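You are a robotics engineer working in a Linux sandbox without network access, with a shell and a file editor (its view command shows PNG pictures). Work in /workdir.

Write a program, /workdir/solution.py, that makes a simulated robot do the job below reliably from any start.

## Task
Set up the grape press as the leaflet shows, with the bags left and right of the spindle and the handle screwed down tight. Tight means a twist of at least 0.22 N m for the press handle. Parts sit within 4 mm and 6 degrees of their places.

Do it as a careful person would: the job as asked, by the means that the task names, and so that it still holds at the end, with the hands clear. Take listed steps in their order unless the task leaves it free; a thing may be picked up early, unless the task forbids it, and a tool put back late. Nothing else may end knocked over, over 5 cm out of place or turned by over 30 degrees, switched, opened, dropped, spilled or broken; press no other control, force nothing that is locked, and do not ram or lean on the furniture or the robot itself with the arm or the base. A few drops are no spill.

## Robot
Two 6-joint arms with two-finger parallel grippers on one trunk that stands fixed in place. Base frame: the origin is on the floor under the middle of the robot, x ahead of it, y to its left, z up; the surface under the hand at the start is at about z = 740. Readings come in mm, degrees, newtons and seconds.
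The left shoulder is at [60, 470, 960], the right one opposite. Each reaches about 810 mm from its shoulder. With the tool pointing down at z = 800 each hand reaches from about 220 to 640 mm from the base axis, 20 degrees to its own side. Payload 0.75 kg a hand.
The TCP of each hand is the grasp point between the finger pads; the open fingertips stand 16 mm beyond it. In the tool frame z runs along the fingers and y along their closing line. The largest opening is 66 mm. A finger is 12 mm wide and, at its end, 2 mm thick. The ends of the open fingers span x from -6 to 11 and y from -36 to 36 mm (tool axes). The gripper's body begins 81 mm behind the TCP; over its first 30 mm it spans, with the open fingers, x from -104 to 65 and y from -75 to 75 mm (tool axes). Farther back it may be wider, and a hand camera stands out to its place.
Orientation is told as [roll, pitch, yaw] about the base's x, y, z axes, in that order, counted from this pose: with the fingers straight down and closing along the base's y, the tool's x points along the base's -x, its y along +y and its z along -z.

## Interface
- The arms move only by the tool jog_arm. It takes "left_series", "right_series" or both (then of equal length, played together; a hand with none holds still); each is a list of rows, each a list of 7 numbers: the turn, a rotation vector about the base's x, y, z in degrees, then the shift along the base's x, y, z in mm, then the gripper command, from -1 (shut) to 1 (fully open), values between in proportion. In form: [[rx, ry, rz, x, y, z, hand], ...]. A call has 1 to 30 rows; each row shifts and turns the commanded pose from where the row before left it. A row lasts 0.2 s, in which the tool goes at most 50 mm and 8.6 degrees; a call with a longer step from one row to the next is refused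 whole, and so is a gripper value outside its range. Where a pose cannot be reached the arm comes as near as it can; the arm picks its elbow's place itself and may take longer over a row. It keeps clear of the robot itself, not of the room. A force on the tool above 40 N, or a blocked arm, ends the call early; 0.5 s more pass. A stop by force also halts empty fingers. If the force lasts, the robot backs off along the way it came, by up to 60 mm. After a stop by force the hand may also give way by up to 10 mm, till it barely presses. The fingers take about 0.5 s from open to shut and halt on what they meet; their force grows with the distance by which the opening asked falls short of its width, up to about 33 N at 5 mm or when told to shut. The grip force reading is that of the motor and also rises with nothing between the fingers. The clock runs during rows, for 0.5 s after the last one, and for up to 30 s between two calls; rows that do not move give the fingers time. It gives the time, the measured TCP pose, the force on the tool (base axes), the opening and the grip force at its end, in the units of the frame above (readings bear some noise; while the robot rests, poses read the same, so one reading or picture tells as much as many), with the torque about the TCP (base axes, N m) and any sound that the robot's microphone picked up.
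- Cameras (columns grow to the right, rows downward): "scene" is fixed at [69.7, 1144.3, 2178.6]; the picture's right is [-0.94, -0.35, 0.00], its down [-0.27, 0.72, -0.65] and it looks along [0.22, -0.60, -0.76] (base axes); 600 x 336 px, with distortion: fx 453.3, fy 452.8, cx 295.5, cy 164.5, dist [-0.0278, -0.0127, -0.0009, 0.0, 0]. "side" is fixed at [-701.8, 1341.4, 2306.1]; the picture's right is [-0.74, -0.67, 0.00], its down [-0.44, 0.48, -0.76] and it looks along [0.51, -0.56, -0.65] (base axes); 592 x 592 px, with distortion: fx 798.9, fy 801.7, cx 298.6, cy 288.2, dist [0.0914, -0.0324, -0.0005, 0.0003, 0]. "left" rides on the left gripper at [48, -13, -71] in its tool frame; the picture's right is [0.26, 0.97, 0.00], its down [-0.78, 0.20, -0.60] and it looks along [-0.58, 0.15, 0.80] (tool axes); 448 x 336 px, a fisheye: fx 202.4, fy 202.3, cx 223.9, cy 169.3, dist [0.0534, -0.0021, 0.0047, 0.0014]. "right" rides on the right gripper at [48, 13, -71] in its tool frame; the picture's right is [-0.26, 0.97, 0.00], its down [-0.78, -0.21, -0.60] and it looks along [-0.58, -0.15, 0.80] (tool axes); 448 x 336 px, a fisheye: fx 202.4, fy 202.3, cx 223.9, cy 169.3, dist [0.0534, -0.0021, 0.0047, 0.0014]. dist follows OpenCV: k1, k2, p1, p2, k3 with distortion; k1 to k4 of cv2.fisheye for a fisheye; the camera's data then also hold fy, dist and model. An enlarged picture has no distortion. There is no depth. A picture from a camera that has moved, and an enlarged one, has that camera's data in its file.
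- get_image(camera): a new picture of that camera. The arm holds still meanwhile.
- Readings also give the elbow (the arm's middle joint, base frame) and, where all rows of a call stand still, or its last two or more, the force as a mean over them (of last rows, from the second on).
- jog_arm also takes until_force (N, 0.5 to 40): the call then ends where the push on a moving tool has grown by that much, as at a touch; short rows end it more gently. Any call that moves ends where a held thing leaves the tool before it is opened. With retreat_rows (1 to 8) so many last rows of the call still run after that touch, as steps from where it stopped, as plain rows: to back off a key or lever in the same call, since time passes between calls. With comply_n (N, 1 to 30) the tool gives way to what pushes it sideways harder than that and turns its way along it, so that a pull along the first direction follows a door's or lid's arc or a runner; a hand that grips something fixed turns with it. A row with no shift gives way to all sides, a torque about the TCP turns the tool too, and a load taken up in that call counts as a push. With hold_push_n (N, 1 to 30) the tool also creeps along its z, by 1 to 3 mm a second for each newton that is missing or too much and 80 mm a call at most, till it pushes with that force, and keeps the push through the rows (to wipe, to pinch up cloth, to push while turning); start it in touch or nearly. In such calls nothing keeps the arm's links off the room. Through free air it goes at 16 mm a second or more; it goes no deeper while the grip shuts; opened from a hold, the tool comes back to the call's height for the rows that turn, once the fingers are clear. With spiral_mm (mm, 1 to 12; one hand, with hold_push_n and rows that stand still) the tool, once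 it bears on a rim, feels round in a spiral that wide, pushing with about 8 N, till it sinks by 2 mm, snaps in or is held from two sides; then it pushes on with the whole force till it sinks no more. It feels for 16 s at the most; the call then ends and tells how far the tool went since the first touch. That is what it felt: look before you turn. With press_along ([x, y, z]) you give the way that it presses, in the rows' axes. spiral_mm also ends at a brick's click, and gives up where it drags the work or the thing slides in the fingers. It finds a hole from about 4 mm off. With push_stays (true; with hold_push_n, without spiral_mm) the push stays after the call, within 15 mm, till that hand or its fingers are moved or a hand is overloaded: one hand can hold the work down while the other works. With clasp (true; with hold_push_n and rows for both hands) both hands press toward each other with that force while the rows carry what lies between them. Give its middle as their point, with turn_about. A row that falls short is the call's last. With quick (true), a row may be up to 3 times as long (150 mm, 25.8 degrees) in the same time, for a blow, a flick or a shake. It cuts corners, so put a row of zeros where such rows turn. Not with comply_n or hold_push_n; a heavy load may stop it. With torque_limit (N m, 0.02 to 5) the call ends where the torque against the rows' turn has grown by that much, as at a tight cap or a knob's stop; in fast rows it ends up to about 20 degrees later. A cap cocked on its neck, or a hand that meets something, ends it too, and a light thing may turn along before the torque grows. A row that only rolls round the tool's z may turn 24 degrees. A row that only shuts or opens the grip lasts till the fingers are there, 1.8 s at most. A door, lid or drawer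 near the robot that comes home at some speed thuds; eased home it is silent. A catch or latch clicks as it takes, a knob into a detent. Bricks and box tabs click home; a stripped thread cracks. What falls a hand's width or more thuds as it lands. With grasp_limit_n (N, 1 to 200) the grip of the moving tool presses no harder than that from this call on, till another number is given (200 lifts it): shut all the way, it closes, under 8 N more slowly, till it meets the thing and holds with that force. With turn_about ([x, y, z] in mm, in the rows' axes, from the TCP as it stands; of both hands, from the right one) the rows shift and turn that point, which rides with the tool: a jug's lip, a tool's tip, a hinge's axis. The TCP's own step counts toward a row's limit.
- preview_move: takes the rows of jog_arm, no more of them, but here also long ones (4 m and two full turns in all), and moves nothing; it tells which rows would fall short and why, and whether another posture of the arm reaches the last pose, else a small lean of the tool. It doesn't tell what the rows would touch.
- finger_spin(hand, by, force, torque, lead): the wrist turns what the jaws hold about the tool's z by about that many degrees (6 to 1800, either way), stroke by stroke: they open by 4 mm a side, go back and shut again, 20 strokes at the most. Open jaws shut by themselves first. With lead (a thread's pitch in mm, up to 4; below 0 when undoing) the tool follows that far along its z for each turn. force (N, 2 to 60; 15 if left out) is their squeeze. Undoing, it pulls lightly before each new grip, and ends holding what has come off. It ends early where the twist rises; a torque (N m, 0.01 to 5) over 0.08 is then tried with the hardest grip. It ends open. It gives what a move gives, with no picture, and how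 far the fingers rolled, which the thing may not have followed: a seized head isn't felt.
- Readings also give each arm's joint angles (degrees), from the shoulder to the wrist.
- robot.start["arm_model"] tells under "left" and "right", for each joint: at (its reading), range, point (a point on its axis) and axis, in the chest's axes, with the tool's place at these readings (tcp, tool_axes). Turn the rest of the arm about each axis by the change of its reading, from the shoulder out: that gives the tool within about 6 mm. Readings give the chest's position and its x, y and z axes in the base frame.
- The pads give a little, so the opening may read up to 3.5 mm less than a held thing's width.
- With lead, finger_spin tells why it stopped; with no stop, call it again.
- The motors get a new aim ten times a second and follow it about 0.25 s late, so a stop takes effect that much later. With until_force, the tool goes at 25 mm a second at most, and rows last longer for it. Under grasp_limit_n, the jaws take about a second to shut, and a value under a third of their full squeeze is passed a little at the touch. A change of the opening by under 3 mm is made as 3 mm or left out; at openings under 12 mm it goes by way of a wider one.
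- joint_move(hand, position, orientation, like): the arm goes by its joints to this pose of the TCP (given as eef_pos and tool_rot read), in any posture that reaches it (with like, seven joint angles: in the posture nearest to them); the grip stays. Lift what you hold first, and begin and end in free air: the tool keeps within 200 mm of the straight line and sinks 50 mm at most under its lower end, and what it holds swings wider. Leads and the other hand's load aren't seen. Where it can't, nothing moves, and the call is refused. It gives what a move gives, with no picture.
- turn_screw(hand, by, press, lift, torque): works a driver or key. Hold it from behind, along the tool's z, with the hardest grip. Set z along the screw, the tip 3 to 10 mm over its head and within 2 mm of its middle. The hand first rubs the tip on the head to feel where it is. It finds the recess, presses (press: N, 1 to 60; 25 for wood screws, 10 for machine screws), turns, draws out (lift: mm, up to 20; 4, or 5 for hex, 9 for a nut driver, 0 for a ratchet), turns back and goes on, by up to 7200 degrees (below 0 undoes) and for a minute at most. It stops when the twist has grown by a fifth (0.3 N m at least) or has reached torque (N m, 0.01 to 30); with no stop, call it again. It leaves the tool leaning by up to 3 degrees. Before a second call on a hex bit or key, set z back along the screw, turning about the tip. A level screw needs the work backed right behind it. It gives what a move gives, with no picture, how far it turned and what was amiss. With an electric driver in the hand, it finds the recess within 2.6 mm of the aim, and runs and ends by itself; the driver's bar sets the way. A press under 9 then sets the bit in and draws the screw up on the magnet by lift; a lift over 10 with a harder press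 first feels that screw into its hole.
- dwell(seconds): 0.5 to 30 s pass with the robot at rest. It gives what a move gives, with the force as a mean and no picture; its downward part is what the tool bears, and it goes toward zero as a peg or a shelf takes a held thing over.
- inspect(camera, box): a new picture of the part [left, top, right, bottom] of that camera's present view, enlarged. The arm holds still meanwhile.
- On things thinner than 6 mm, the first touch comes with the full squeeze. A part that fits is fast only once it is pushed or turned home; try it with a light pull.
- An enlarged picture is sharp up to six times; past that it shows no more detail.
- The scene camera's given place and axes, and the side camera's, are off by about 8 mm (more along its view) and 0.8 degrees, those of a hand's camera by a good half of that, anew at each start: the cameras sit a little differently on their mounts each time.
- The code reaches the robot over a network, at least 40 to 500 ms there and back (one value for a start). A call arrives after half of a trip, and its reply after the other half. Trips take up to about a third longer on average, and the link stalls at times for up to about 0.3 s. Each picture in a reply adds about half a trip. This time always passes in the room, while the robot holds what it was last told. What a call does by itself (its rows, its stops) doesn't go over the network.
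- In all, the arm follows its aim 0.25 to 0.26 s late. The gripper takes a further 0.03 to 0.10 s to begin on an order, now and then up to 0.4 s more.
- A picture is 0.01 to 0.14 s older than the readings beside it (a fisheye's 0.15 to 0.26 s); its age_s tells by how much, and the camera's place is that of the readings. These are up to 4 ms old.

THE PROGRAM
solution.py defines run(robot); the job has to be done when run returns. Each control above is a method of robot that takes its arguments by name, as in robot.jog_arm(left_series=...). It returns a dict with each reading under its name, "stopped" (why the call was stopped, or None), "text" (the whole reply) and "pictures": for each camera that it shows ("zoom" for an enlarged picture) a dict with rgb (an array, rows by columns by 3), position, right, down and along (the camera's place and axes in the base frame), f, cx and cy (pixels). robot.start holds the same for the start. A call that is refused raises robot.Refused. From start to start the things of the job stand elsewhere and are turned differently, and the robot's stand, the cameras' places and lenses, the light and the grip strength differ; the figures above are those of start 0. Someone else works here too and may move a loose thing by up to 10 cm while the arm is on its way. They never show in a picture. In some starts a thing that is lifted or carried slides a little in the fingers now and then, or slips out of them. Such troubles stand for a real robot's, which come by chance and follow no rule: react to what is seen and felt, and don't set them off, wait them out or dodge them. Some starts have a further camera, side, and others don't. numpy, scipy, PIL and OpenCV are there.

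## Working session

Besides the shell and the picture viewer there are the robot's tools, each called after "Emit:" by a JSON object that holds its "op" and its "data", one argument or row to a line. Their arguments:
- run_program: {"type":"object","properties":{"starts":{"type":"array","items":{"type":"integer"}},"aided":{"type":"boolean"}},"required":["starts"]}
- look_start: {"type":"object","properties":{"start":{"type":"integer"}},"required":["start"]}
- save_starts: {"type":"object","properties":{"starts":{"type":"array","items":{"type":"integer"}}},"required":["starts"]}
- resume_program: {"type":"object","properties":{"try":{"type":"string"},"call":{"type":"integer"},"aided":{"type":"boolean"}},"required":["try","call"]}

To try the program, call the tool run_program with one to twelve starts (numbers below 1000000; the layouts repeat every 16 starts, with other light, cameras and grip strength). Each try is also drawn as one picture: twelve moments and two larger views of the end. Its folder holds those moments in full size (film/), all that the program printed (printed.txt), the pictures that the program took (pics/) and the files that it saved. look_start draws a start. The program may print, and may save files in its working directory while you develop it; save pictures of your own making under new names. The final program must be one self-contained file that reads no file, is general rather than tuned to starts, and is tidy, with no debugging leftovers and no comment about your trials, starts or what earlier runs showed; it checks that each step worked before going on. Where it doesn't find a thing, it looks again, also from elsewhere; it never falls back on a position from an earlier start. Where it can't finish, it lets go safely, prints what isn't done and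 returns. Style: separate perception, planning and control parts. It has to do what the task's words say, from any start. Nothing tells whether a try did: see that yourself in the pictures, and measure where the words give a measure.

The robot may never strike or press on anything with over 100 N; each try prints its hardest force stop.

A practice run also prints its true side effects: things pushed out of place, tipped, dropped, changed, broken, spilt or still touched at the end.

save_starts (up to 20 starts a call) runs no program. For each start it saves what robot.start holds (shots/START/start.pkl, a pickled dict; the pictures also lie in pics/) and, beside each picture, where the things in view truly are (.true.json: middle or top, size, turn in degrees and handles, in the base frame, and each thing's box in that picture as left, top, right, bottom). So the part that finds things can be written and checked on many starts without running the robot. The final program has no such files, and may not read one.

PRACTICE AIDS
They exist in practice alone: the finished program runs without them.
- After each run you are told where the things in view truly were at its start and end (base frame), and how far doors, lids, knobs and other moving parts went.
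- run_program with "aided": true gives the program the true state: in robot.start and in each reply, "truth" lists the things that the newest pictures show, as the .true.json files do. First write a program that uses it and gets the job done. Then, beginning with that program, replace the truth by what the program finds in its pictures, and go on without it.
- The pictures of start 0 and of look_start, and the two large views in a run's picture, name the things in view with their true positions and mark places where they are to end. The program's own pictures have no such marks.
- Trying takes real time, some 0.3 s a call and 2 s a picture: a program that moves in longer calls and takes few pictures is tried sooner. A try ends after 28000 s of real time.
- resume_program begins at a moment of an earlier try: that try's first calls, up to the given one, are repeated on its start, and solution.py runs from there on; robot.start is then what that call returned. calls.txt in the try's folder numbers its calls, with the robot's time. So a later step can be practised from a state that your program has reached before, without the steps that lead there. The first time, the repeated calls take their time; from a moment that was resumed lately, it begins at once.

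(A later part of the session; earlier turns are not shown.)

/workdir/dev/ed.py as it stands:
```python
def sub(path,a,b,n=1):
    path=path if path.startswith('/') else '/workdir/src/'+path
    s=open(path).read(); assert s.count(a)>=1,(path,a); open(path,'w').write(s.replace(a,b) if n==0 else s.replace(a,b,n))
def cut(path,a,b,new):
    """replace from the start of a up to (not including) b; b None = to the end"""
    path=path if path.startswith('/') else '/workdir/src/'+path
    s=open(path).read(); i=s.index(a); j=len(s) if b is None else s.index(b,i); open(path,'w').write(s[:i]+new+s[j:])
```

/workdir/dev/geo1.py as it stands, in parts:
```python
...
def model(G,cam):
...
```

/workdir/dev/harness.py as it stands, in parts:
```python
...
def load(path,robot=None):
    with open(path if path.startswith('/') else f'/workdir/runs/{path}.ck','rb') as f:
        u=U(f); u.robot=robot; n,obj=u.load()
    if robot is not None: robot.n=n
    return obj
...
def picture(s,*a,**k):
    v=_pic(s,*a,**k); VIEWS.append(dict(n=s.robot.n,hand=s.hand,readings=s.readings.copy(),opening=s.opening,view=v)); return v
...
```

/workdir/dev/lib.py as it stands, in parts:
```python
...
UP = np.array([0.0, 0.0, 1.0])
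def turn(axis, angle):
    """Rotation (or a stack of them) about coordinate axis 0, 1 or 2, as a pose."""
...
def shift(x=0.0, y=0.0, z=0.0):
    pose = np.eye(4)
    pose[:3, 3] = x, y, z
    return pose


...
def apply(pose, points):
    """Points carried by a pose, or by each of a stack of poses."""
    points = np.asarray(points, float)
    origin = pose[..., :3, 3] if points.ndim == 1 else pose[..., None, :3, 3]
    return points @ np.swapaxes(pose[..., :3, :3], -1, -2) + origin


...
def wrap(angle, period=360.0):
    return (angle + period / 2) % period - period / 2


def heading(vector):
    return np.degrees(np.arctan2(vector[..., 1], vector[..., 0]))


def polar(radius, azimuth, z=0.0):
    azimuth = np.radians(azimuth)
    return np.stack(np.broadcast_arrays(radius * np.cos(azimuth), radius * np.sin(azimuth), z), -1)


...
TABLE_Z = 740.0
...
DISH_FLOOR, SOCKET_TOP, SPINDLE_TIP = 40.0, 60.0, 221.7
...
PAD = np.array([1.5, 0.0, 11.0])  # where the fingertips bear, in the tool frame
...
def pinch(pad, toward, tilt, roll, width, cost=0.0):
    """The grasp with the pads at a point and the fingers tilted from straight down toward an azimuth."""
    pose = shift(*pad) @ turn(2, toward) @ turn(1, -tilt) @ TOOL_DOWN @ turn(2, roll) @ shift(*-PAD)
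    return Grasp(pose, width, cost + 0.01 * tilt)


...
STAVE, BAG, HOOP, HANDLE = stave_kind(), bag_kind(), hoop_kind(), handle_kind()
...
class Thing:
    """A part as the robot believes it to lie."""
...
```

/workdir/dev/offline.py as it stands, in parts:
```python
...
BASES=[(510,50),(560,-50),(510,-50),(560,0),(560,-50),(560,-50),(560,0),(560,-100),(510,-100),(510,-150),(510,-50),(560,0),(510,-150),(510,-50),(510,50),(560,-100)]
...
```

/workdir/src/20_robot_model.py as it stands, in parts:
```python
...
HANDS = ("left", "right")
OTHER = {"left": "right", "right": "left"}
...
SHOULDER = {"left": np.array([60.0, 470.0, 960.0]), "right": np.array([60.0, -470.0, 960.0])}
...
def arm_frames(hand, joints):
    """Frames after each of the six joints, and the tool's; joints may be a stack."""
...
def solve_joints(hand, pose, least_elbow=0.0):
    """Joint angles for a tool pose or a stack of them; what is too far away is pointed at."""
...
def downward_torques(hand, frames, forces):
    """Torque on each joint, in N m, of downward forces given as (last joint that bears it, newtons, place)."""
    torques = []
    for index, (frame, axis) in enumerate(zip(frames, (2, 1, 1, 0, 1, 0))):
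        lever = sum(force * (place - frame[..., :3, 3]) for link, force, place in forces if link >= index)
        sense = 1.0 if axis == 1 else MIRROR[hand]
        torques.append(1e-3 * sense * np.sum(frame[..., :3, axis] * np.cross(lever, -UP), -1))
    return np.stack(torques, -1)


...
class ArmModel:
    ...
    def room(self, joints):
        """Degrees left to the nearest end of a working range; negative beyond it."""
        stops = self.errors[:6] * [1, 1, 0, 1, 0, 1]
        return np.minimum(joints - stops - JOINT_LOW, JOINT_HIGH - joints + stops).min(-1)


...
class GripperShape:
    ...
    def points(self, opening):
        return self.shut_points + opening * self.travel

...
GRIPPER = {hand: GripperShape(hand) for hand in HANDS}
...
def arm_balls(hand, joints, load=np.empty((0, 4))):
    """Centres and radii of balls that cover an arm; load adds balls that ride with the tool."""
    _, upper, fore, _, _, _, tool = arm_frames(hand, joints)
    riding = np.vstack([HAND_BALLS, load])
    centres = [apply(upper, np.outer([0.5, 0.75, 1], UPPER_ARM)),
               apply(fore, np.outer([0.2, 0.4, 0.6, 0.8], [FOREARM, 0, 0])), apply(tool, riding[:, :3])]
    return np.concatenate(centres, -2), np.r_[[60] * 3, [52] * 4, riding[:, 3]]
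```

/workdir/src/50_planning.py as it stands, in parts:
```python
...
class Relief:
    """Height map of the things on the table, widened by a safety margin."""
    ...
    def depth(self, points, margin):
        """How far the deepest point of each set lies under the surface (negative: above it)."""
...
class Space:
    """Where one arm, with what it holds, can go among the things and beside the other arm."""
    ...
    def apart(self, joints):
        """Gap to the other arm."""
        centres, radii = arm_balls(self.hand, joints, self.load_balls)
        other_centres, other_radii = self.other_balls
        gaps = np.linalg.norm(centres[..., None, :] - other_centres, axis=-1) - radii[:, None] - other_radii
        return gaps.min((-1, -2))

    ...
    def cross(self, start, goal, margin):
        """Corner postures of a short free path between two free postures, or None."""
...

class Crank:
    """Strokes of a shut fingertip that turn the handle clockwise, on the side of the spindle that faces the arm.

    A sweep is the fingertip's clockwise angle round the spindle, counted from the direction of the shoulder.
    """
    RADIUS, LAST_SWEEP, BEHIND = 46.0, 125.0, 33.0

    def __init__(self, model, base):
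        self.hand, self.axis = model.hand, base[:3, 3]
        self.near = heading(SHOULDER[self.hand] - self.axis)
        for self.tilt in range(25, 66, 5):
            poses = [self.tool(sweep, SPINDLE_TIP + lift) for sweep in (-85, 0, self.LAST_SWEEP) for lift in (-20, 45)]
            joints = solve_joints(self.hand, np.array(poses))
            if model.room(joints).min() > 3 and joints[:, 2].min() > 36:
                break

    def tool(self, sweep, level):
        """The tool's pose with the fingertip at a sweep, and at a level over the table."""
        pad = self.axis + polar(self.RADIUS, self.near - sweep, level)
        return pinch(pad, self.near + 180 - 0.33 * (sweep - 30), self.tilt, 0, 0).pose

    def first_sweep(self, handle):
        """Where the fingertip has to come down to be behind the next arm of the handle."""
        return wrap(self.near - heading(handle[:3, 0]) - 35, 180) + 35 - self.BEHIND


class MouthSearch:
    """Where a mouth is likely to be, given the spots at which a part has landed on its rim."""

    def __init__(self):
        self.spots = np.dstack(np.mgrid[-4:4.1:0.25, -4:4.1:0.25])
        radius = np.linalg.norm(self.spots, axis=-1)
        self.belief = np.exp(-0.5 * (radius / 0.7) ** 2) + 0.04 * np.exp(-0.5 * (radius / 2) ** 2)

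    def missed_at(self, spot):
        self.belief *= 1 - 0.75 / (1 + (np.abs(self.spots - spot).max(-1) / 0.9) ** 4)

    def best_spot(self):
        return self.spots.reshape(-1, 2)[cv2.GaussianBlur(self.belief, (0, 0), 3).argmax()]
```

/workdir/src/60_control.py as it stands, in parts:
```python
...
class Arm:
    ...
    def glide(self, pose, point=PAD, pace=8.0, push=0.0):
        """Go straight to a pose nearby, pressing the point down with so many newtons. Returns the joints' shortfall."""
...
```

```bash
cd /workdir; cat src/75_handling.py src/80_task.py; cat dev/harness.py dev/exp.py solution.py dev/build.py dev/ed.py dev/pr.sh dev/show.py dev/plan_all.py dev/offline.py dev/vis.py
```

```text
def raised(arm, pose, height=0.0):
    return solve_joints(arm.hand, shift(z=height) @ pose, JOINT_LOW[2])


def clearing_height(points, things, margin):
    """How far the points have to rise to pass over the things with a margin."""
    return max(0.0, Relief(things).depth(points, margin) + margin)


class Handler:
    """Picks parts up and sets them down."""

    def __init__(self, cell):
        self.cell = cell

    def close_up(self, arm, thing, spread):
        """Measure a standing part with the camera of the hand that is over it. Returns the correction."""
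        view = arm.picture(apply(thing.pose, thing.kind.corners), border=0.2)
        view.screens = self.cell.screens(but=[thing])
        fit = best_fit(thing.kind, thing.pose, [view], spread, widenings=(1, 2))
        log('close', thing.kind.name, fit, thing.pose)  # DEV
        if fit.share < 0.5:
            raise Trouble(f"the {thing.kind.name} is not where it was")
        correction, thing.pose = np.linalg.norm(fit.pose[:3, 3] - thing.pose[:3, 3]), fit.pose
        return correction

    def pick(self, thing, option):
        cell, arm, grasp = self.cell, self.cell.arms[option.hand], option.grasp
        thing.pose, opening = option.part_pose, min(grasp.width + thing.kind.pick_gap, MAX_OPENING)

        def tool(height):
            return shift(z=height) @ thing.pose @ grasp.pose

        thing.lost = True  # until the fingers are on it
        arm.open_to(opening)
        hover = clearing_height(apply(tool(0), GRIPPER[arm.hand].points(opening)), cell.things, 12)
        cell.travel(arm, raised(arm, tool(hover + 15)), [raised(arm, tool(0))])
        self.close_up(arm, thing, [0.4, 0.4, 3, 4, 4, 1.5])
        arm.settle(tool(hover - 6), PAD, 2.0)
        if self.close_up(arm, thing, [0.4, 0.4, 2, 2, 2, 1]) > 2:
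            arm.settle(tool(hover - 6), PAD, 2.0)
        arm.settle(tool(6), PAD, 1.2)
        arm.settle(tool(0), PAD, 1.2, 1.5, tries=3)
        print('   at grasp', arm.miss(tool(0), PAD).round(1))  # DEV
        arm.open_to(0)
        print('   shut', arm.opening, arm.squeeze, 'for', round(grasp.width, 1), arm.miss(tool(0), PAD).round(1))  # DEV
        if not grasp.width - 7 < arm.opening < grasp.width + 4:
            arm.open_to(opening)
            raise Trouble(f"the fingers did not shut on the {thing.kind.name}")
        held = inverse(arm.pose()) @ thing.pose
        held[1, 3] = inverse(grasp.pose)[1, 3]
        arm.load, arm.held_width = Thing(thing.kind, held), arm.opening
        cell.things.remove(thing)
        arm.rise(30)

    def post_watcher(self, arm, poses):
        """Put the other hand's camera where it sees how the load, at the last of these poses, swivels in the fingers."""
        cell, watcher, kind = self.cell, self.cell.arms[OTHER[arm.hand]], arm.load.kind
        postures = [raised(arm, pose @ inverse(arm.load.pose)) for pose in poses]
        middle = apply(poses[-1], kind.middle)
        looks = look_postures(watcher.model, middle, [210, 280, 350], range(15, 60, 10))
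        looks = np.vstack([watcher.joints(), looks[np.random.default_rng(0).permutation(len(looks))[:600]]])
        free = cell.space(watcher, postures[0]).free(looks, 30)
        for posture in postures[1:]:
            free &= cell.space(watcher, posture).apart(looks) > 30
        looks = looks[free][:60]
        if not len(looks):
            cell.park(watcher)
            return None
        own, closing = arm.model.camera(postures[-1])[:3, 3], tool_pose(arm.hand, postures[-1])[:3, 1]
        screens = cell.screens(but=cell.arms.values()) + arm_solids(arm.hand, postures[-1], arm.opening)
        points = apply(poses[-1], kind.points)
        merits = []
        for joints in looks:
            view = watcher.blank_view(joints)
            seen = view.frames(view.project(points), 25)
            seen &= ~hidden(view.eye, points, screens + GRIPPER[watcher.hand].solids(tool_pose(watcher.hand, joints), watcher.opening), 0)
            sight = view.eye - middle
            across = np.sin(np.radians(angle_between(sight, own - middle))) * abs(unit(sight) @ closing)
            merits.append(np.sqrt(seen.mean()) * (0.15 + across) * 400 / (250 + np.linalg.norm(sight))
                          + 0.08 * np.allclose(joints, watcher.joints()))
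        best = looks[np.argmax(merits)]
        if not np.allclose(best, watcher.joints()):
            cell.travel(watcher, best)
        return watcher

    def anchored_view(self, arm, points, but=()):
        """An enlarged picture whose camera pose is corrected by what that camera sees of the base."""
        cell = self.cell
        whole = arm.picture(apply(cell.base, BASE.corners), border=0.02)
        view = arm.picture(points, wait=False)
        whole.screens = view.screens = cell.screens(but=cell.loose(BASE))
        fit = fit_pose(BASE, cell.base, [whole, view], [0.15, 0.15, 0.15, 1.2, 1.2, 1.2], shift(*points.mean(0)))
        log('anchor', arm.hand, fit, cell.base)  # DEV
        view.doubt = np.full(3, 1.2)
        if fit.share > 0.5 and fit.count > 25:
            view.pose, view.doubt = cell.base @ inverse(fit.pose) @ view.pose, np.hypot(1.5 * fit.doubt[3:], 0.25)
        view.screens = cell.screens(but=[*but, *(arm.load for arm in cell.arms.values())])
        return view

    def measure_load(self, arm, watcher, near, spread):
        """Find how the part lies in the hand, in pictures that also show the pose it is near."""
        kind = arm.load.kind
        points = np.vstack([apply(pose, kind.corners) for pose in (arm.load_pose(), near)])
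        views = [self.anchored_view(eye, points) for eye in (arm, watcher) if eye]
        fit = best_fit(kind, arm.load_pose(), views, spread, arm.pose() @ shift(*PAD))
        log('held', kind.name, fit, arm.load_pose())  # DEV
        if fit.share > 0.45:
            slide = inverse(arm.load_pose()) @ fit.pose
            arm.load.pose = inverse(arm.pose()) @ fit.pose
            if angle_between(slide[:3, 2], UP) > 7 or np.linalg.norm(apply(slide, kind.middle) - kind.middle) > 8:
                raise Trouble(f"the {kind.name} has slid in the fingers")

    def peck(self, arm, mouth, deep):
        """Press the load lightly toward a pose at a mouth. Tells whether it sank that deep."""
        sunk = -1.0
        trail = [(arm.load_pose()[:3, 3] - mouth[:3, 3]).round(1)]  # DEV
        for push in (0, 3, 6, 6, 6):
            arm.glide(shift(z=-max(sunk + 2, 1)) @ mouth @ inverse(arm.load.pose), arm.load.pose[:3, 3], push=push)
            before, sunk = sunk, mouth[2, 3] - arm.load_pose()[2, 3]
            trail.append((arm.load_pose()[:3, 3] - mouth[:3, 3]).round(1))  # DEV
            if sunk > deep or (push == 6 and sunk < max(1.5, before + 0.4)):
                break
        print('   peck', 'IN ' if sunk > deep else 'out', *trail)  # DEV
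        return sunk > deep

    def enter(self, arm, watcher, place, target, deep=4.5):
        """Peck at a mouth until the load has sunk into it. Returns the target, moved to where it went in."""
        search, mouth = MouthSearch(), shift(z=place.mouth) @ target
        for attempt in range(24):
            if attempt % 3 == 0:
                self.measure_load(arm, watcher, shift(z=-10) @ mouth, [0.7, 1.2, 0.7, 1, 1, 1])
            aim = shift(*search.best_spot()) @ mouth
            arm.hold_load_at(shift(z=3.5) @ aim, 0.7, 2.0, tries=3)
            entered = self.peck(arm, aim, deep)
            landing = arm.load_pose()[:2, 3] - mouth[:2, 3]
            if entered:
                return shift(*landing) @ target
            search.missed_at(landing)
            arm.glide(shift(z=4.5) @ aim @ inverse(arm.load.pose), arm.load.pose[:3, 3])
        raise Trouble(f"the {place.kind.name} does not go in")

    def lower(self, arm, target, height, tolerance):
        """Take the load straight down to a height over a pose, in short steps."""
        start = arm.load_pose()[2, 3] - target[2, 3]
        for level in np.linspace(start, height, int(max(start - height, 0) / 22) + 2)[1:]:
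            arm.hold_load_at(shift(z=level) @ target, tolerance, 4.0, tries=2)
            print('   down', round(level), (arm.load_pose()[:3, 3] - target[:3, 3]).round(1))  # DEV

    def approach(self, arm, place, target):
        """Take the load to just over a place's mouth. Returns the hand that watches."""
        cell, tool = self.cell, target @ inverse(arm.load.pose)
        points = np.vstack([apply(target, place.kind.points), apply(tool, GRIPPER[arm.hand].points(arm.opening))])
        hover = max(clearing_height(points, cell.things, 10), place.mouth + 10)
        watcher = self.post_watcher(arm, [shift(z=height) @ target for height in (0, hover + 15, place.mouth + 10)])
        cell.travel(arm, raised(arm, tool, hover + 15))
        self.measure_load(arm, watcher, shift(z=hover - 20) @ target, [2, 4, 2, 3, 2, 3])
        arm.hold_load_at(shift(z=hover) @ target, 1.5)
        self.lower(arm, target, place.mouth + 7, 1.5)
        return watcher

    def set_down(self, arm, place, option):
        """Take the load to a place and leave it there. Returns it as it lies."""
        target = option.part_pose
        watcher = self.approach(arm, place, target)
        if place.mouth:
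            self.lower(arm, self.enter(arm, watcher, place, target), option.drop + 1, 3.0)
        else:
            self.measure_load(arm, watcher, target, [0.7, 1.2, 0.7, 1, 1, 1])
            arm.hold_load_at(shift(z=option.drop + 2) @ target, 0.9, 1.6, tries=8)
        print('   let go at', (arm.load_pose()[:3, 3] - target[:3, 3]).round(1))  # DEV
        return self.let_go(arm, watcher, target)

    def let_go(self, arm, watcher, expected):
        """Open the hand, draw it up, and measure where the part has come to lie."""
        cell, thing = self.cell, Thing(arm.load.kind, expected)
        arm.open_to(arm.opening + 2 + thing.kind.release_gap)
        arm.load, thing.lost = None, True
        cell.things.append(thing)
        fingers = apply(arm.pose(), GRIPPER[arm.hand].points(arm.opening))
        height = clearing_height(fingers, [thing], 10)
        arm.glide(shift(z=height) @ arm.pose(), pace=5)
        views = [self.anchored_view(eye, apply(expected, thing.kind.corners), but=[thing]) for eye in (arm, watcher) if eye]
        fit = best_fit(thing.kind, expected, views, [0.7, 0.7, 1.5, 1.5, 1.5, 1.5])
        log('placed', thing.kind.name, fit, expected)  # DEV
        if fit.share < 0.4:
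            raise Trouble(f"the {thing.kind.name} is not where it was put")
        thing.pose, thing.lost = fit.pose, False
        return thing

    def recover(self):
        """Get the hands up into free air after trouble, and note a load that has gone."""
        for arm in self.cell.arms.values():
            arm.take_readings(arm.robot.dwell(seconds=1.0))
            if arm.load and arm.opening < arm.held_width - 6:
                fallen = Thing(arm.load.kind, arm.load_pose())
                fallen.pose[2, 3], fallen.lost = TABLE_Z, True
                self.cell.things.append(fallen)
                arm.load = None
            if arm.interrupted:
                arm.synchronise(35)
            arm.trim = np.zeros(6)


def log(what, name, fit, prior):  # DEV
    print('  ', what, name, 'share %.2f n %d' % (fit.share, fit.count), 'd', (fit.pose[:3, 3] - prior[:3, 3]).round(1), rotation_vector(fit.pose @ inverse(prior)).round(1), 'doubt', fit.doubt.round(1))  # DEV


# ======================================================================================
# The task
# ======================================================================================

class Assembly:
    """Sets the press up, step by step."""

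    def __init__(self, cell):
        self.cell, self.handler = cell, Handler(cell)

    def take(self, place, rests, failures):
        """Have a part in a hand for a place. Returns the arm, the place or rest to go to, and how."""
        cell = self.cell
        for arm in cell.arms.values():
            if arm.load:
                plan = failures < 3 and plan_drop_off(arm, cell.things, [place]) or plan_drop_off(arm, cell.things, rests())
                if not plan:
                    raise GiveUp(f"there is nowhere to put the {place.kind.name}")
                return (arm, *plan)
        for thing in cell.loose(place.kind):
            if thing.lost:
                cell.find_again(thing)
        carry = plan_carry(cell.models, cell.things, cell.loose(place.kind), place, rests)
        if carry is None:
            raise GiveUp(f"no hand can bring the {place.kind.name} to its place")
        print(place.kind.name, 'call', cell.arms['left'].robot.n, carry.pick.hand, 'tilt', round(angle_between(carry.pick.grasp.pose[:3, 2], -UP)), 'w', round(carry.pick.grasp.width), 'drop', round(carry.drop_off.drop), 'cost %.1f' % carry.cost, carry.place is place)  # DEV
        self.handler.pick(carry.thing, carry.pick)
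        return cell.arms[carry.pick.hand], carry.place, carry.drop_off

    def install(self, place, rests, finish=None):
        """Carry a part until one is seen to sit in the place, or until finish has put it there."""
        failures, troubled = 0, False
        for _ in range(12):
            try:
                if troubled:
                    self.handler.recover()
                troubled = False
                arm, destination, option = self.take(place, rests, failures)
                if destination is place and finish:
                    return finish(arm, place, option)
                thing = self.handler.set_down(arm, destination, option)
                if destination is not place:
                    failures = 0
                    continue
                distance, angle = place.miss(thing.pose)
                print(f"The {place.kind.name} sits {distance:.1f} mm and {angle:.1f} degrees from its place.")
                if distance < 2.8 and angle < 4.5:
                    thing.in_place = True
                    return thing
            except Trouble as trouble:
                print(f"Trying again: {trouble}.")
                failures, troubled = failures + 1, True
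        raise GiveUp(f"the {place.kind.name} does not get into its place")

    def rests(self, kind, later=()):
        """Where a part may be put down to be taken anew: a stave in a socket that is filled later."""
        if kind is STAVE:
            staves = [thing for thing in self.cell.things if thing.kind is STAVE]
            rack = next(thing for thing in self.cell.things if thing.kind is RACK)
            slots = [place for place in later if place.kind is STAVE]
            slots += [Place(STAVE, rack.pose @ slot, RACK_TOP - RACK_FLOOR) for slot in RACK_SLOTS]
            return [slot for slot in slots if all(slot.miss(stave.pose)[0] > 15 for stave in staves)]
        return table_rests(kind, self.cell.base, self.cell.things)
"""dev only: logging robot proxy + checkpoints"""
import pickle, os, time, numpy as np
T={}; T0=time.time()
import lib
np.set_printoptions(suppress=True,linewidth=200)
class Proxy:
    def __init__(s,robot,n=0): s._r=robot; s.n=n; s.Refused=robot.Refused; s.start=robot.start; s.truth=robot.start.get('truth'); s.time=0
    def __getattr__(s,name):
        f=getattr(s._r,name)
        def call(**k):
            s.n+=1; t=time.time(); r=f(**k); T.setdefault(name,[]).append(time.time()-t)
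            if r.get('truth'): s.truth=r['truth']
            s.time=r.get('time_s',s.time)
            return r
        return call
class P(pickle.Pickler):
    def persistent_id(s,o):
        if isinstance(o,Proxy): return 'robot'
        if isinstance(o,lib.Kind): return [k for k,v in vars(lib).items() if v is o][0]
class U(pickle.Unpickler):
    def persistent_load(s,i): return s.robot if i=='robot' else getattr(lib,i)
def save(name,robot,obj):
    with open(name+'.ck','wb') as f: P(f).dump((robot.n,obj))
    print('checkpoint',name,'call',robot.n,'time',robot.time)
def load(path,robot=None):
    with open(path if path.startswith('/') else f'/workdir/runs/{path}.ck','rb') as f:
        u=U(f); u.robot=robot; n,obj=u.load()
    if robot is not None: robot.n=n
    return obj
VIEWS=[]
_pic=lib.Arm.picture
def picture(s,*a,**k):
    v=_pic(s,*a,**k); VIEWS.append(dict(n=s.robot.n,hand=s.hand,readings=s.readings.copy(),opening=s.opening,view=v)); return v
lib.Arm.picture=picture
lib.Arm.interrupted=False; lib.Thing.lost=False
def dump():
    pickle.dump(lib.LOG,open('glides.pk','wb'))
    print('wall',round(time.time()-T0),'cpu',round(time.process_time()),{k:(len(v),round(sum(v))) for k,v in T.items()})
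    for d in VIEWS:
        for k in ('smooth','edge_maps','clear','tints'): d['view'].__dict__.pop(k,None)
    with open('views.ck','wb') as f: P(f).dump((0,VIEWS))
from lib import *
import harness as H, traceback, time
def truth(robot,word):
    print('   TRUTH',[(t['name'],t['centre'],t['yaw'],t.get('tilt')) for t in robot.truth or [] if word in t['name']])
def install(c,places,i):
    h=Handler(c); place=places[i]; kind=place.kind
    def rests():
        if kind is STAVE: return [p for p in places[i+1:] if p.kind is STAVE]
        return table_rests(kind,c.base,c.things)
    for _ in range(3):
        cr=plan_carry(c.models,c.things,c.loose(kind),place,rests)
        print(i,kind.name,'call',c.arms['left'].robot.n,cr.pick.hand,'tilt',round(angle_between(cr.pick.grasp.pose[:3,2],-UP)),'w',round(cr.pick.grasp.width),'drop',round(cr.drop_off.drop),'cost %.1f'%cr.cost,cr.place is place)
        t=h.carry(cr); print('   MISS',np.round(cr.place.miss(t.pose),1))
        if cr.place is place:
            t.in_place=True; t.pose=cr.drop_off.part_pose if kind is STAVE else t.pose; break
import sys,time
sys.path.insert(0, '/workdir/dev')
from exp import *
def run(robot):
    robot=H.Proxy(robot); t0=time.time()
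    try:
        c=H.load('019_start9/done1',robot); h=Handler(c)
        places=leaflet_places(c.base); place=places[2]
        cr=plan_carry(c.models,c.things,c.loose(STAVE),place,lambda:[]); arm=c.arms[cr.pick.hand]
        h.pick(cr.thing,cr.pick); w=h.bring(arm,place,cr.drop_off); T=cr.drop_off.part_pose
        for k in range(9):
            arm.glide(shift(z=30)@T@inverse(arm.load.pose)); h.lower(arm,T,27,1.5)
            aim=h.enter(arm,w,place,T)
        h.lower(arm,aim,1,3); t=h.let_go(arm,w,T)
    except Exception: traceback.print_exc(file=sys.stdout)
    finally: H.dump()
import glob,sys
def source(): return ''.join(open(f).read() for f in sorted(glob.glob('/workdir/src/[0-9]*.py')))
def write(path): open(path,'w').write(source())
if __name__=='__main__':
    write('/workdir/dev/lib.py')
    if 'final' in sys.argv: write('/workdir/solution.py')
def sub(path,a,b,n=1):
    path=path if path.startswith('/') else '/workdir/src/'+path
    s=open(path).read(); assert s.count(a)>=1,(path,a); open(path,'w').write(s.replace(a,b) if n==0 else s.replace(a,b,n))
def cut(path,a,b,new):
    """replace from the start of a up to (not including) b; b None = to the end"""
    path=path if path.startswith('/') else '/workdir/src/'+path
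    s=open(path).read(); i=s.index(a); j=len(s) if b is None else s.index(b,i); open(path,'w').write(s[:i]+new+s[j:])
grep -v -e anchor -e '   down' -e 'at grasp' -e checkpoint /workdir/runs/$1/printed.txt | sed 's/doubt.*//; s/  */ /g' | cut -c1-170
import sys; sys.path.insert(0,'/workdir/dev')
from vis import *; import harness as H; from mont import mont
run=sys.argv[1]; V=H.load(run+'/views'); print(len(V),[(i,d['n'],d['hand'][0]) for i,d in enumerate(V)][-12:])
idx=eval(sys.argv[2]); mont([V[i]['view'].rgb[:,:,::-1] for i in idx],'/workdir/view/a.png',int(sys.argv[3]) if len(sys.argv)>3 else 3,int(sys.argv[4]) if len(sys.argv)>4 else None)
import sys; sys.path.insert(0,'/workdir/dev')
from vis import *; import harness as H
from offline import *
c=H.load('011_start0/cal'); M=c.models
for s in [int(a) for a in sys.argv[1:]] or range(16):
    base,th=layout(s); out=[]; t0=time.time()
    places=leaflet_places(base)+[Place(HANDLE,base@shift(z=SPINDLE_TIP-5))]
    for i,place in enumerate(places):
        o=''; kind=place.kind
        rests=lambda:[p for p in places[i+1:] if p.kind is STAVE] if kind is STAVE else table_rests(kind,base,th)
        for _ in range(3):
            cand=[t for t in th if t.kind is kind and not t.in_place]
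            cr=plan_carry(M,th,cand,place,rests)
            if not cr: o+='NONE'; t=cand[0]; break
            t=cr.thing; o+=f'{desc(cr.drop_off)}/{cr.cost:.1f}'.replace(' ','')
            if cr.place is place: break
            o+='>'; t.pose=cr.drop_off.part_pose
        t.pose=place.pose; t.in_place=True
        if 'NONE' in o or '>' in o or cr.cost>3: out.append(str(i)+kind.name[:2]+':'+o)
    print(s,BASES[s],round(time.time()-t0),' | '.join(out),flush=True)
from lib import *
import json,time
L=json.load(open('/workdir/dev/layouts.json'))
BASES=[(510,50),(560,-50),(510,-50),(560,0),(560,-50),(560,-50),(560,0),(560,-100),(510,-100),(510,-150),(510,-50),(560,0),(510,-150),(510,-50),(510,50),(560,-100)]
KN={'stave':STAVE,'hoop':HOOP,'bag':BAG,'board':BOARD,'block':SPACER,'washer':WASHER,'handle':HANDLE}
def truth_things(T):
    out=[]
    for t in T:
        k=KN.get(t['name'].split()[-1])
        if k: out.append(Thing(k,shift(t['centre'][0],t['centre'][1],t['foot_top_z'][0])@turn(2,t['yaw'])))
    return out
def layout(s):
    base=shift(*BASES[s%16],TABLE_Z); th=truth_things(L[str(s%16)]['things'])
    st=[t for t in th if t.kind is STAVE]; c=np.mean([t.pose[:3,3] for t in st],0)
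    rack=shift(c[0],c[1],TABLE_Z)@turn(2,heading(st[0].pose[:3,0]))
    return base,[Thing(BASE,base),Thing(LEAFLET,base),Thing(RACK,rack)]+th
def desc(o): return '-' if o is None else '%s t%d w%d d%.0f c%.1f'%(o.hand[0].upper(),round(angle_between(o.grasp.pose[:3,2],-UP)),o.grasp.width,o.drop,o.cost)
def best(os,f=lambda o:True): return min([o for o in os if o and f(o)],key=lambda o:o.cost,default=None)
from lib import *
def overlay(view,items,scale=2,col=(0,255,0)):
    im=cv2.resize(view.rgb[:,:,::-1],None,fx=scale,fy=scale,interpolation=cv2.INTER_CUBIC)
    for kind,pose in items:
        t=Trace(view,kind,pose,np.eye(4)[None],2000)
        for u in np.round((t.pixels+.5)*scale-.5).astype(int): im[u[1],u[0]]=col; im[u[1]+1,u[0]]=col; im[u[1],u[0]+1]=col
    return im
def cam2view(c):
    P=np.eye(4); P[:3,:3]=c.R; P[:3,3]=c.p; return View(c.d,P)
def pp(T): return str(np.round(T[:3,3],1))+str(np.round(rotation_vector(T),1))
```

View /workdir/start0/pics/000_scene.png

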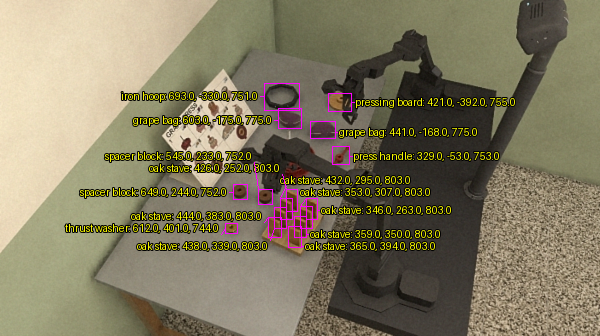

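```bash
cd /workdir; ls runs runs/023_start9 runs/019_start9; cat runs/019_start9/printed.txt | head -60; ls view | head -50; nproc; free -g
```

```text
runs:
002_start0
003_start0
004_start1
004_start12
004_start15
004_start7
005_start1
006_start1
006_start6
007_start1
007_start12
007_start6
008_start1
009_start1
010_start0
011_start0
011_start1
011_start12
011_start3
011_start7
011_start9
012_start9
013_start9
014_start9
015_start9
016_start9
017_start9
018_start9
019_start9
020_start9
021_start9
022_start9
023_start9

runs/019_start9:
calls.txt
done0.ck
done1.ck
film
film.png
pics
printed.txt
solution.py
survey.ck
views.ck

runs/023_start9:
calls.txt
film
film.png
glides.pk
pics
printed.txt
solution.py
views.ck
base [ 507.5 -153.4  740. ] -0.17
left [-1.33 -0.64  0.23  5.09  0.06 -0.55  0.    0.01  0.02  0.15  0.09  0.02  0.26 -0.25 -0.17 -0.78  3.98 -4.65]
right [-0.59 -0.02  0.16  0.45  1.48 -2.    0.    0.    0.02  0.05  0.01 -0.03 -0.03 -0.08 -0.11 -0.86 -1.92  5.32]
checkpoint survey call 139 time 239.4
0 bag call 139 right tilt 30 w 43 drop 0 cost 1.8 True
   close bag share 0.75 n 191 d [ 1.7 -2.8 -1. ] [ 0.1 -0.1 -0.3] doubt [0.3 0.3 0.3 0.1 0.2 0.4]
   close bag share 0.73 n 183 d [ 0.  -0.2 -0. ] [ 0.  -0.1  0. ] doubt [0.3 0.3 0.3 0.1 0.2 0.3]
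   at grasp [ 0.4 -0.2 -0.7]
   shut 44.0 33.2 for 42.5 [ 0.1 -0.5 -0.4]
   anchor right share 0.88 n 260 d [ 0.3 -0.6  0.2] [-0.   0.  -0.1] doubt [0.1 0.1 0.1 0.2 0.1 0.3]
   anchor left share 0.52 n 23 d [ 1.3  0.  -0.2] [-0.   0.1 -0. ] doubt [0.1 0.1 0.1 0.4 1.  0.5]
   held bag share 0.58 n 274 d [ 0.9  0.7 -0.9] [ 1.4  0.4 -0.4] doubt [0.3 0.2 0.3 0.2 0.2 0.1]
   down 171 [ -0.1  -0.2 173.9]
   down 151 [ -0.6  -0.1 147. ]
   down 130 [ -0.3   0.4 128.8]
   down 110 [  0.9  -0.2 107.7]
   down 89 [-0.2  0.1 89. ]
   down 69 [ 0.3  0.3 68.3]
   down 48 [ 0.7  0.1 48.2]
   down 28 [-1.   0.4 27.4]
   down 7 [-0.1 -0.5  6.4]
   anchor right share 0.91 n 262 d [ 0.5  0.4 -0.9] [-0.1 -0.  -0.1] doubt [0.1 0.1 0.1 0.1 0.1 0.1]
   anchor left share 0.87 n 272 d [ 0.8 -1.   1.3] [ 0.1  0.1 -0. ] doubt [0.1 0.1 0.1 0.1 0.2 0.1]
   held bag share 0.80 n 310 d [-1.7 -1.   2.4] [ 0.   0.3 -0.4] doubt [0.4 0.3 0.3 0.2 0.2 0.2]
   let go at [-0.1  0.3  3.2]
   anchor right share 0.72 n 364 d [ 0.5  0.1 -0.7] [-0.2 -0.  -0.1] doubt [0.1 0.1 0.1 0.1 0.1 0.1]
   anchor left share 0.57 n 317 d [ 0.9 -0.9  0.8] [ 0.2  0.  -0. ] doubt [0.1 0.1 0.1 0.1 0.2 0.1]
   placed bag share 0.76 n 317 d [ 1.  -0.9  1.2] [-0.3 -0.1 -0. ] doubt [0.3 0.3 0.3 0.1 0.1 0.1]
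   MISS [1.7 0.3]
checkpoint done0 call 180 time 304.9
1 bag call 180 right tilt 25 w 44 drop 4 cost 2.0 True
   close bag share 0.88 n 137 d [ 0.1 -1.2 -2.2] [-0.  -0.  -0.5] doubt [0.4 0.4 0.3 0.1 0.3 0.5]
   close bag share 0.79 n 125 d [-1.1 -0.9 -0. ] [ 0.2  0.1 -0.1] doubt [0.4 0.4 0.3 0.2 0.3 0.4]
   at grasp [-0.4 -0.9 -0.4]
   shut 45.1 32.7 for 44.2 [-0.4 -0.8 -0.5]
   anchor right share 0.00 n 0 d [0. 0. 0.] [0. 0. 0.] doubt [inf inf inf inf inf inf]
   anchor left share 0.53 n 8 d [-0.2 -1.   0.1] [ 0.1 -0.   0. ] doubt [0.1 0.1 0.1 1.  0.4 0.5]
   held bag share 0.68 n 308 d [-0.6 -3.7  1.2] [-4.  -0.6 -0.3] doubt [0.3 0.3 0.2 0.2 0.1 0.1]
   down 170 [ -0.2  -0.3 172.5]
   down 150 [  0.3  -1.1 151.7]
   down 130 [  1.3  -1.1 128.2]
   down 109 [  1.   -1.  110.2]
   down 89 [ 0.8 -1.2 89.5]
   down 68 [ 0.5 -1.1 68.9]
   down 48 [-0.3 -1.  48.2]
   down 27 [ 0.4 -1.1 27.8]
   down 7 [-0.1 -1.   5.5]
   anchor right share 0.93 n 138 d [ 0.6 -0.2 -0.6] [-0.   0.1 -0. ] doubt [0.1 0.1 0.1 0.1 0.2 0.3]
   anchor left share 0.91 n 204 d [-0.1 -1.3 -0.8] [-0.  -0.1  0. ] doubt [0.1 0.1 0.1 0.5 0.2 0.2]
   held bag share 0.88 n 264 d [-1.2  0.7  1.1] [0.3 1.3 0.5] doubt [0.4 0.2 0.3 0.2 0.1 0.2]
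   let go at [ 0.  -0.6  5. ]
   anchor right share 0.87 n 303 d [ 0.6 -0.5 -0.3] [-0.   0.1 -0.1] doubt [0.1 0.1 0.1 0.1 0.1 0.1]
   anchor left share 0.65 n 214 d [-0.1 -1.6 -1.2] [-0.  -0.1  0. ] doubt [0.1 0.1 0.1 0.5 0.2 0.2]
   placed bag share 0.87 n 292 d [-0.3 -0.   0.3] [-0.2  0.7  1.6] doubt [0.2 0.4 0.2 0.1 0.2 0.1]
   MISS [0.4 1.7]
checkpoint done1 call 222 time 370.4
2 stave call 222 right tilt 30 w 10 drop 0 cost 0.7 True
   close stave share 0.96 n 187 d [ 1.7  3.  -1. ] [-0.1  0.1 -0.1] doubt [0.1 0.1 0.1 0.1 0.1 0.3]
Traceback (most recent call last):
  File "solution.py", line 12, in run
a.png
b.png
c.png
2
               total        used        free      shared  buff/cache   available
Mem:               3           0           3           0           0           3
Swap:              0           0           0
```

```bash
cd /workdir; df -h . | tail -1; du -sh runs; ls runs/023_start9/pics | head -12; ls runs/023_start9/pics | wc -l; head -c 600 runs/023_start9/calls.txt; ls -la runs/023_start9/views.ck; python3 - <<'E'
import sys; sys.path.insert(0,'/workdir/dev')
import harness as H
V=H.load('023_start9/views'); print(len(V)); 
for d in V[:4]: print(d['n'],d['view'].rgb.shape,d['view'].picture.keys())
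E
grep -n "downward_torques\|push" src/*.py; tail -3 runs/023_start9/printed.txt; cat dev/mont.py
```

```text
/dev/vda        252G  2.5G   79G   3% /
975M	runs
259_zoom.json
259_zoom.png
264_zoom.json
264_zoom.png
271_zoom.json
271_zoom.png
282_zoom.json
282_zoom.png
283_zoom.json
283_zoom.png
285_zoom.json
285_zoom.png
102
1 1.0 s jog_arm
2 1.9 s joint_move
3 2.7 s jog_arm
4 3.6 s joint_move
5 6.9 s jog_arm
6 10.2 s jog_arm
7 13.8 s jog_arm
8 15.0 s dwell
9 15.1 s get_image
10 16.3 s dwell
11 16.5 s inspect
12 18.9 s jog_arm
13 20.1 s dwell
14 20.2 s get_image
15 21.4 s dwell
16 21.5 s inspect
17 26.3 s jog_arm
18 27.4 s dwell
19 27.5 s get_image
20 28.8 s dwell
21 28.9 s inspect
22 33.0 s jog_arm
23 34.1 s dwell
24 34.3 s get_image
25 35.5 s dwell
26 35.6 s inspect
27 39.5 s jog_arm
28 40.7 s dwell
29 40.8 s inspect
30 47.0 s jog_arm
31 48.2 s dwell
32 48.3 s inspect
33 51.2 s jog_arm
34 52.4 s dwell
35 52.5 s -rw-r--r-- 1 agent agent 30546476 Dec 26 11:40 runs/023_start9/views.ck
50
227 (448, 448, 3) dict_keys(['position', 'right', 'down', 'along', 'f', 'cx', 'cy', 'age_s', 'rgb'])
233 (448, 448, 3) dict_keys(['position', 'right', 'down', 'along', 'f', 'cx', 'cy', 'age_s', 'rgb'])
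243 (448, 448, 3) dict_keys(['position', 'right', 'down', 'along', 'f', 'cx', 'cy', 'age_s', 'rgb'])
244 (448, 448, 3) dict_keys(['position', 'right', 'down', 'along', 'f', 'cx', 'cy', 'age_s', 'rgb'])
src/20_robot_model.py:56:def downward_torques(hand, frames, forces):
src/20_robot_model.py:69:    return downward_torques(hand, frames, [
src/60_control.py:150:    def glide(self, pose, point=PAD, pace=8.0, push=0.0):
src/60_control.py:160:        pressing = downward_torques(self.hand, arm_frames(self.hand, postures[-1]), [(5, push, apply(pose, point))])
src/60_control.py:162:        LOG.append(dict(hand=self.hand, fine=fine is not None, want=postures[-1], got=self.joints(), start=solve_joints(self.hand, start), readings=self.readings, aim=solve_joints(self.hand, self.aim), trim=self.trim.copy(), direction=self.direction.copy(), push=push, n=self.robot.n, miss=self.miss(pose, point), step=step, load=self.load and self.load.kind.name))  # DEV
src/75_handling.py:120:        for push in (0, 3, 6, 6, 6):
src/75_handling.py:121:            arm.glide(shift(z=-max(sunk + 2, 1)) @ mouth @ inverse(arm.load.pose), arm.load.pose[:3, 3], push=push)
src/75_handling.py:124:            if sunk > deep or (push == 6 and sunk < max(1.5, before + 0.4)):
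   anchor left share 0.84 n 332 d [ 0.5 -1.4  0.8] [ 0.1 -0.1  0.1] doubt [0.1 0.1 0.1 0.2 0.2 0.1]
   placed stave share 0.97 n 313 d [ 0.4 -0.4 -0.5] [-0.   0.1 -0.1] doubt [0.2 0.1 0.1 0.3 0.3 0.3]
wall 305 cpu 9 {'jog_arm': (109, 201), 'dwell': (26, 36), 'inspect': (50, 59)}
import sys, cv2, numpy as np
def mont(files, out, cols=3, size=None, label=True):
    ims=[]
    for f in files:
        im=cv2.imread(f) if isinstance(f,str) else f
        if size:
            s=size/max(im.shape[:2]); im=cv2.resize(im,None,fx=s,fy=s,interpolation=cv2.INTER_CUBIC if s>1 else cv2.INTER_AREA)
        im=im.copy()
        if label and isinstance(f,str): cv2.putText(im,f.split('/')[-1][:-4],(3,12),0,0.4,(0,255,255),1)
        ims.append(im)
    h=max(i.shape[0] for i in ims); w=max(i.shape[1] for i in ims)
    rows=(len(ims)+cols-1)//cols
    M=np.zeros((rows*h,cols*w,3),np.uint8)
    for k,i in enumerate(ims):
        r,c=divmod(k,cols); M[r*h:r*h+i.shape[0],c*w:c*w+i.shape[1]]=i
    cv2.imwrite(out,M)
if __name__=='__main__':
    out=sys.argv[1]; cols=int(sys.argv[2]); size=int(sys.argv[3]) or None
    mont(sys.argv[4:],out,cols,size)
```

```bash
cd /workdir; cat > /tmp/e1.py <<'E'
import sys; sys.path.insert(0,'/workdir/dev')
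from ed import *
sub('20_robot_model.py','''def downward_torques(hand, frames, forces):
    """Torque on each joint, in N m, of downward forces given as (last joint that bears it, newtons, place)."""''','''def joint_torques(hand, frames, forces, direction=-UP):
    """Torque on each joint, in N m, of parallel forces given as (last joint that bears it, newtons, place)."""''')
sub('20_robot_model.py','np.cross(lever, -UP)','np.cross(lever, direction)')
sub('20_robot_model.py','return downward_torques(','return joint_torques(')
sub('60_control.py','''    def glide(self, pose, point=PAD, pace=8.0, push=0.0):
        """Go straight to a pose nearby, pressing the point down with so many newtons. Returns the joints' shortfall."""''','''    def glide(self, pose, point=PAD, pace=8.0, push=0.0, toward=-UP):
        """Go straight to a pose nearby, pressing the point on with so many newtons. Returns the joints' shortfall."""''')
sub('60_control.py','pressing = downward_torques(self.hand, arm_frames(self.hand, postures[-1]), [(5, push, apply(pose, point))])','pressing = joint_torques(self.hand, arm_frames(self.hand, postures[-1]), [(5, push, apply(pose, point))], toward)')
cut('50_planning.py','class Crank:','class MouthSearch:','''class Crank:
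    """Strokes of a shut fingertip that turn the handle clockwise, on the side of the spindle that faces the arm.

    A sweep is a clockwise angle round the spindle, counted from the direction of the shoulder. The two
    shoulders lie about a quarter turn apart, so the arms can take turns.
    """
    RADIUS = 47.0
    FIRST, LAST, BEHIND = -58.0, 36.0, 30.0  # sweeps: of the handle at the earliest, of the fingertip at the end

    def __init__(self, model, base):
        self.hand, self.axis = model.hand, base[:3, 3]
        self.near = heading(SHOULDER[self.hand] - self.axis)
        for self.tilt in range(20, 61, 3):
            poses = [self.tool(sweep, SPINDLE_TIP + lift) for sweep in (-80, 0, 55) for lift in (-20, 45)]
            joints = solve_joints(self.hand, np.array(poses))
            if model.room(joints).min() > 3 and joints[:, 2].min() > 34:
                break

    def tool(self, sweep, level, radius=RADIUS):
        """The tool's pose with the fingertip at a sweep, and at a level over the table."""
        pad = self.axis + polar(radius, self.near - sweep, level)
        return pinch(pad, self.near + 180 - 0.3 * (sweep + 10), self.tilt, 0, 0).pose

    def waiting(self):
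        """The posture from which the hand watches the other one's stroke."""
        return solve_joints(self.hand, self.tool(-10, SPINDLE_TIP + 55, radius=215))

    def sweep(self, point):
        return wrap(self.near - heading(point - self.axis))

    def handle_sweep(self, handle):
        """The sweep of that arm of the handle which this hand can push next."""
        return (self.near - heading(handle[:3, 0]) - self.FIRST) % 180 + self.FIRST

    def onward(self, sweep):
        return polar(1.0, self.near - sweep - 90)


''')
E
python3 /tmp/e1.py; python3 dev/build.py; cat > /tmp/c1.py <<'E'
import sys; sys.path.insert(0,'/workdir/dev')
from vis import *; import harness as H
from offline import *
c=H.load('011_start0/cal'); M=c.models
for b in sorted(set(BASES)):
    base=shift(*b,TABLE_Z); K={h:Crank(M[h],base) for h in HANDS}
    for h,k in K.items():
        o=K[OTHER[h]]
        sp=Space(M[h],[Thing(BASE,base)],arm_balls(o.hand,o.waiting()),0)
        J=solve_joints(h,np.array([k.tool(s,l) for s in (-88,-60,-30,0,36,60) for l in (207,260)]))
        leads=[]
        pts=GRIPPER[h].points(0)
        for s in (-58,-30,0,30,50):
            hp=base@shift(z=197)@turn(2,k.near-s); R=Relief([Thing(HANDLE,hp)])
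            f=s-60
            while R.depth(apply(k.tool(f,207),pts),0)<0 and f<s: f+=1
            leads.append(s-f)
        print(b,h,'tilt',k.tilt,'near',round(k.near),'j5',J[:,4].min().round(),'elb',J[:,2].min().round(),'room',M[h].room(J).min().round(),'wait room',M[h].room(k.waiting()).round(),'apart',sp.apart(J).round().min(),'leads',leads)
E
python3 /tmp/c1.py
```

```text
(510, -150) left tilt 59 near 126 j5 16.0 elb 11.0 room -14.0 wait room -7.0 apart 45.0 leads [60, 48, 27, 17, 13]
(510, -150) right tilt 20 near -145 j5 54.0 elb 62.0 room 37.0 wait room 35.0 apart 49.0 leads [25, 25, 23, 17, 17]
(510, -100) left tilt 59 near 128 j5 9.0 elb 36.0 room -7.0 wait room -9.0 apart 32.0 leads [60, 47, 26, 17, 13]
(510, -100) right tilt 20 near -141 j5 57.0 elb 49.0 room 24.0 wait room 40.0 apart 51.0 leads [25, 25, 24, 16, 15]
(510, -50) left tilt 44 near 131 j5 30.0 elb 33.0 room 8.0 wait room 12.0 apart 34.0 leads [51, 46, 25, 18, 14]
(510, -50) right tilt 23 near -137 j5 56.0 elb 34.0 room 9.0 wait room 41.0 apart 46.0 leads [31, 30, 25, 17, 16]
(510, 50) left tilt 23 near 137 j5 56.0 elb 34.0 room 9.0 wait room 41.0 apart 41.0 leads [30, 30, 25, 16, 16]
(510, 50) right tilt 44 near -131 j5 30.0 elb 33.0 room 8.0 wait room 12.0 apart 29.0 leads [53, 45, 26, 18, 14]
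(560, -100) left tilt 59 near 131 j5 15.0 elb 11.0 room -14.0 wait room -8.0 apart 33.0 leads [60, 47, 25, 17, 14]
(560, -100) right tilt 26 near -143 j5 52.0 elb 38.0 room 13.0 wait room 37.0 apart 44.0 leads [30, 30, 25, 16, 16]
(560, -50) left tilt 59 near 134 j5 9.0 elb 40.0 room -7.0 wait room -9.0 apart 27.0 leads [60, 47, 27, 18, 14]
(560, -50) right tilt 32 near -140 j5 46.0 elb 28.0 room 3.0 wait room 29.0 apart 41.0 leads [35, 36, 26, 17, 14]
(560, 0) left tilt 44 near 137 j5 30.0 elb 35.0 room 10.0 wait room 12.0 apart 35.0 leads [52, 47, 26, 18, 14]
(560, 0) right tilt 44 near -137 j5 30.0 elb 35.0 room 10.0 wait room 12.0 apart 32.0 leads [51, 46, 27, 18, 14]
```

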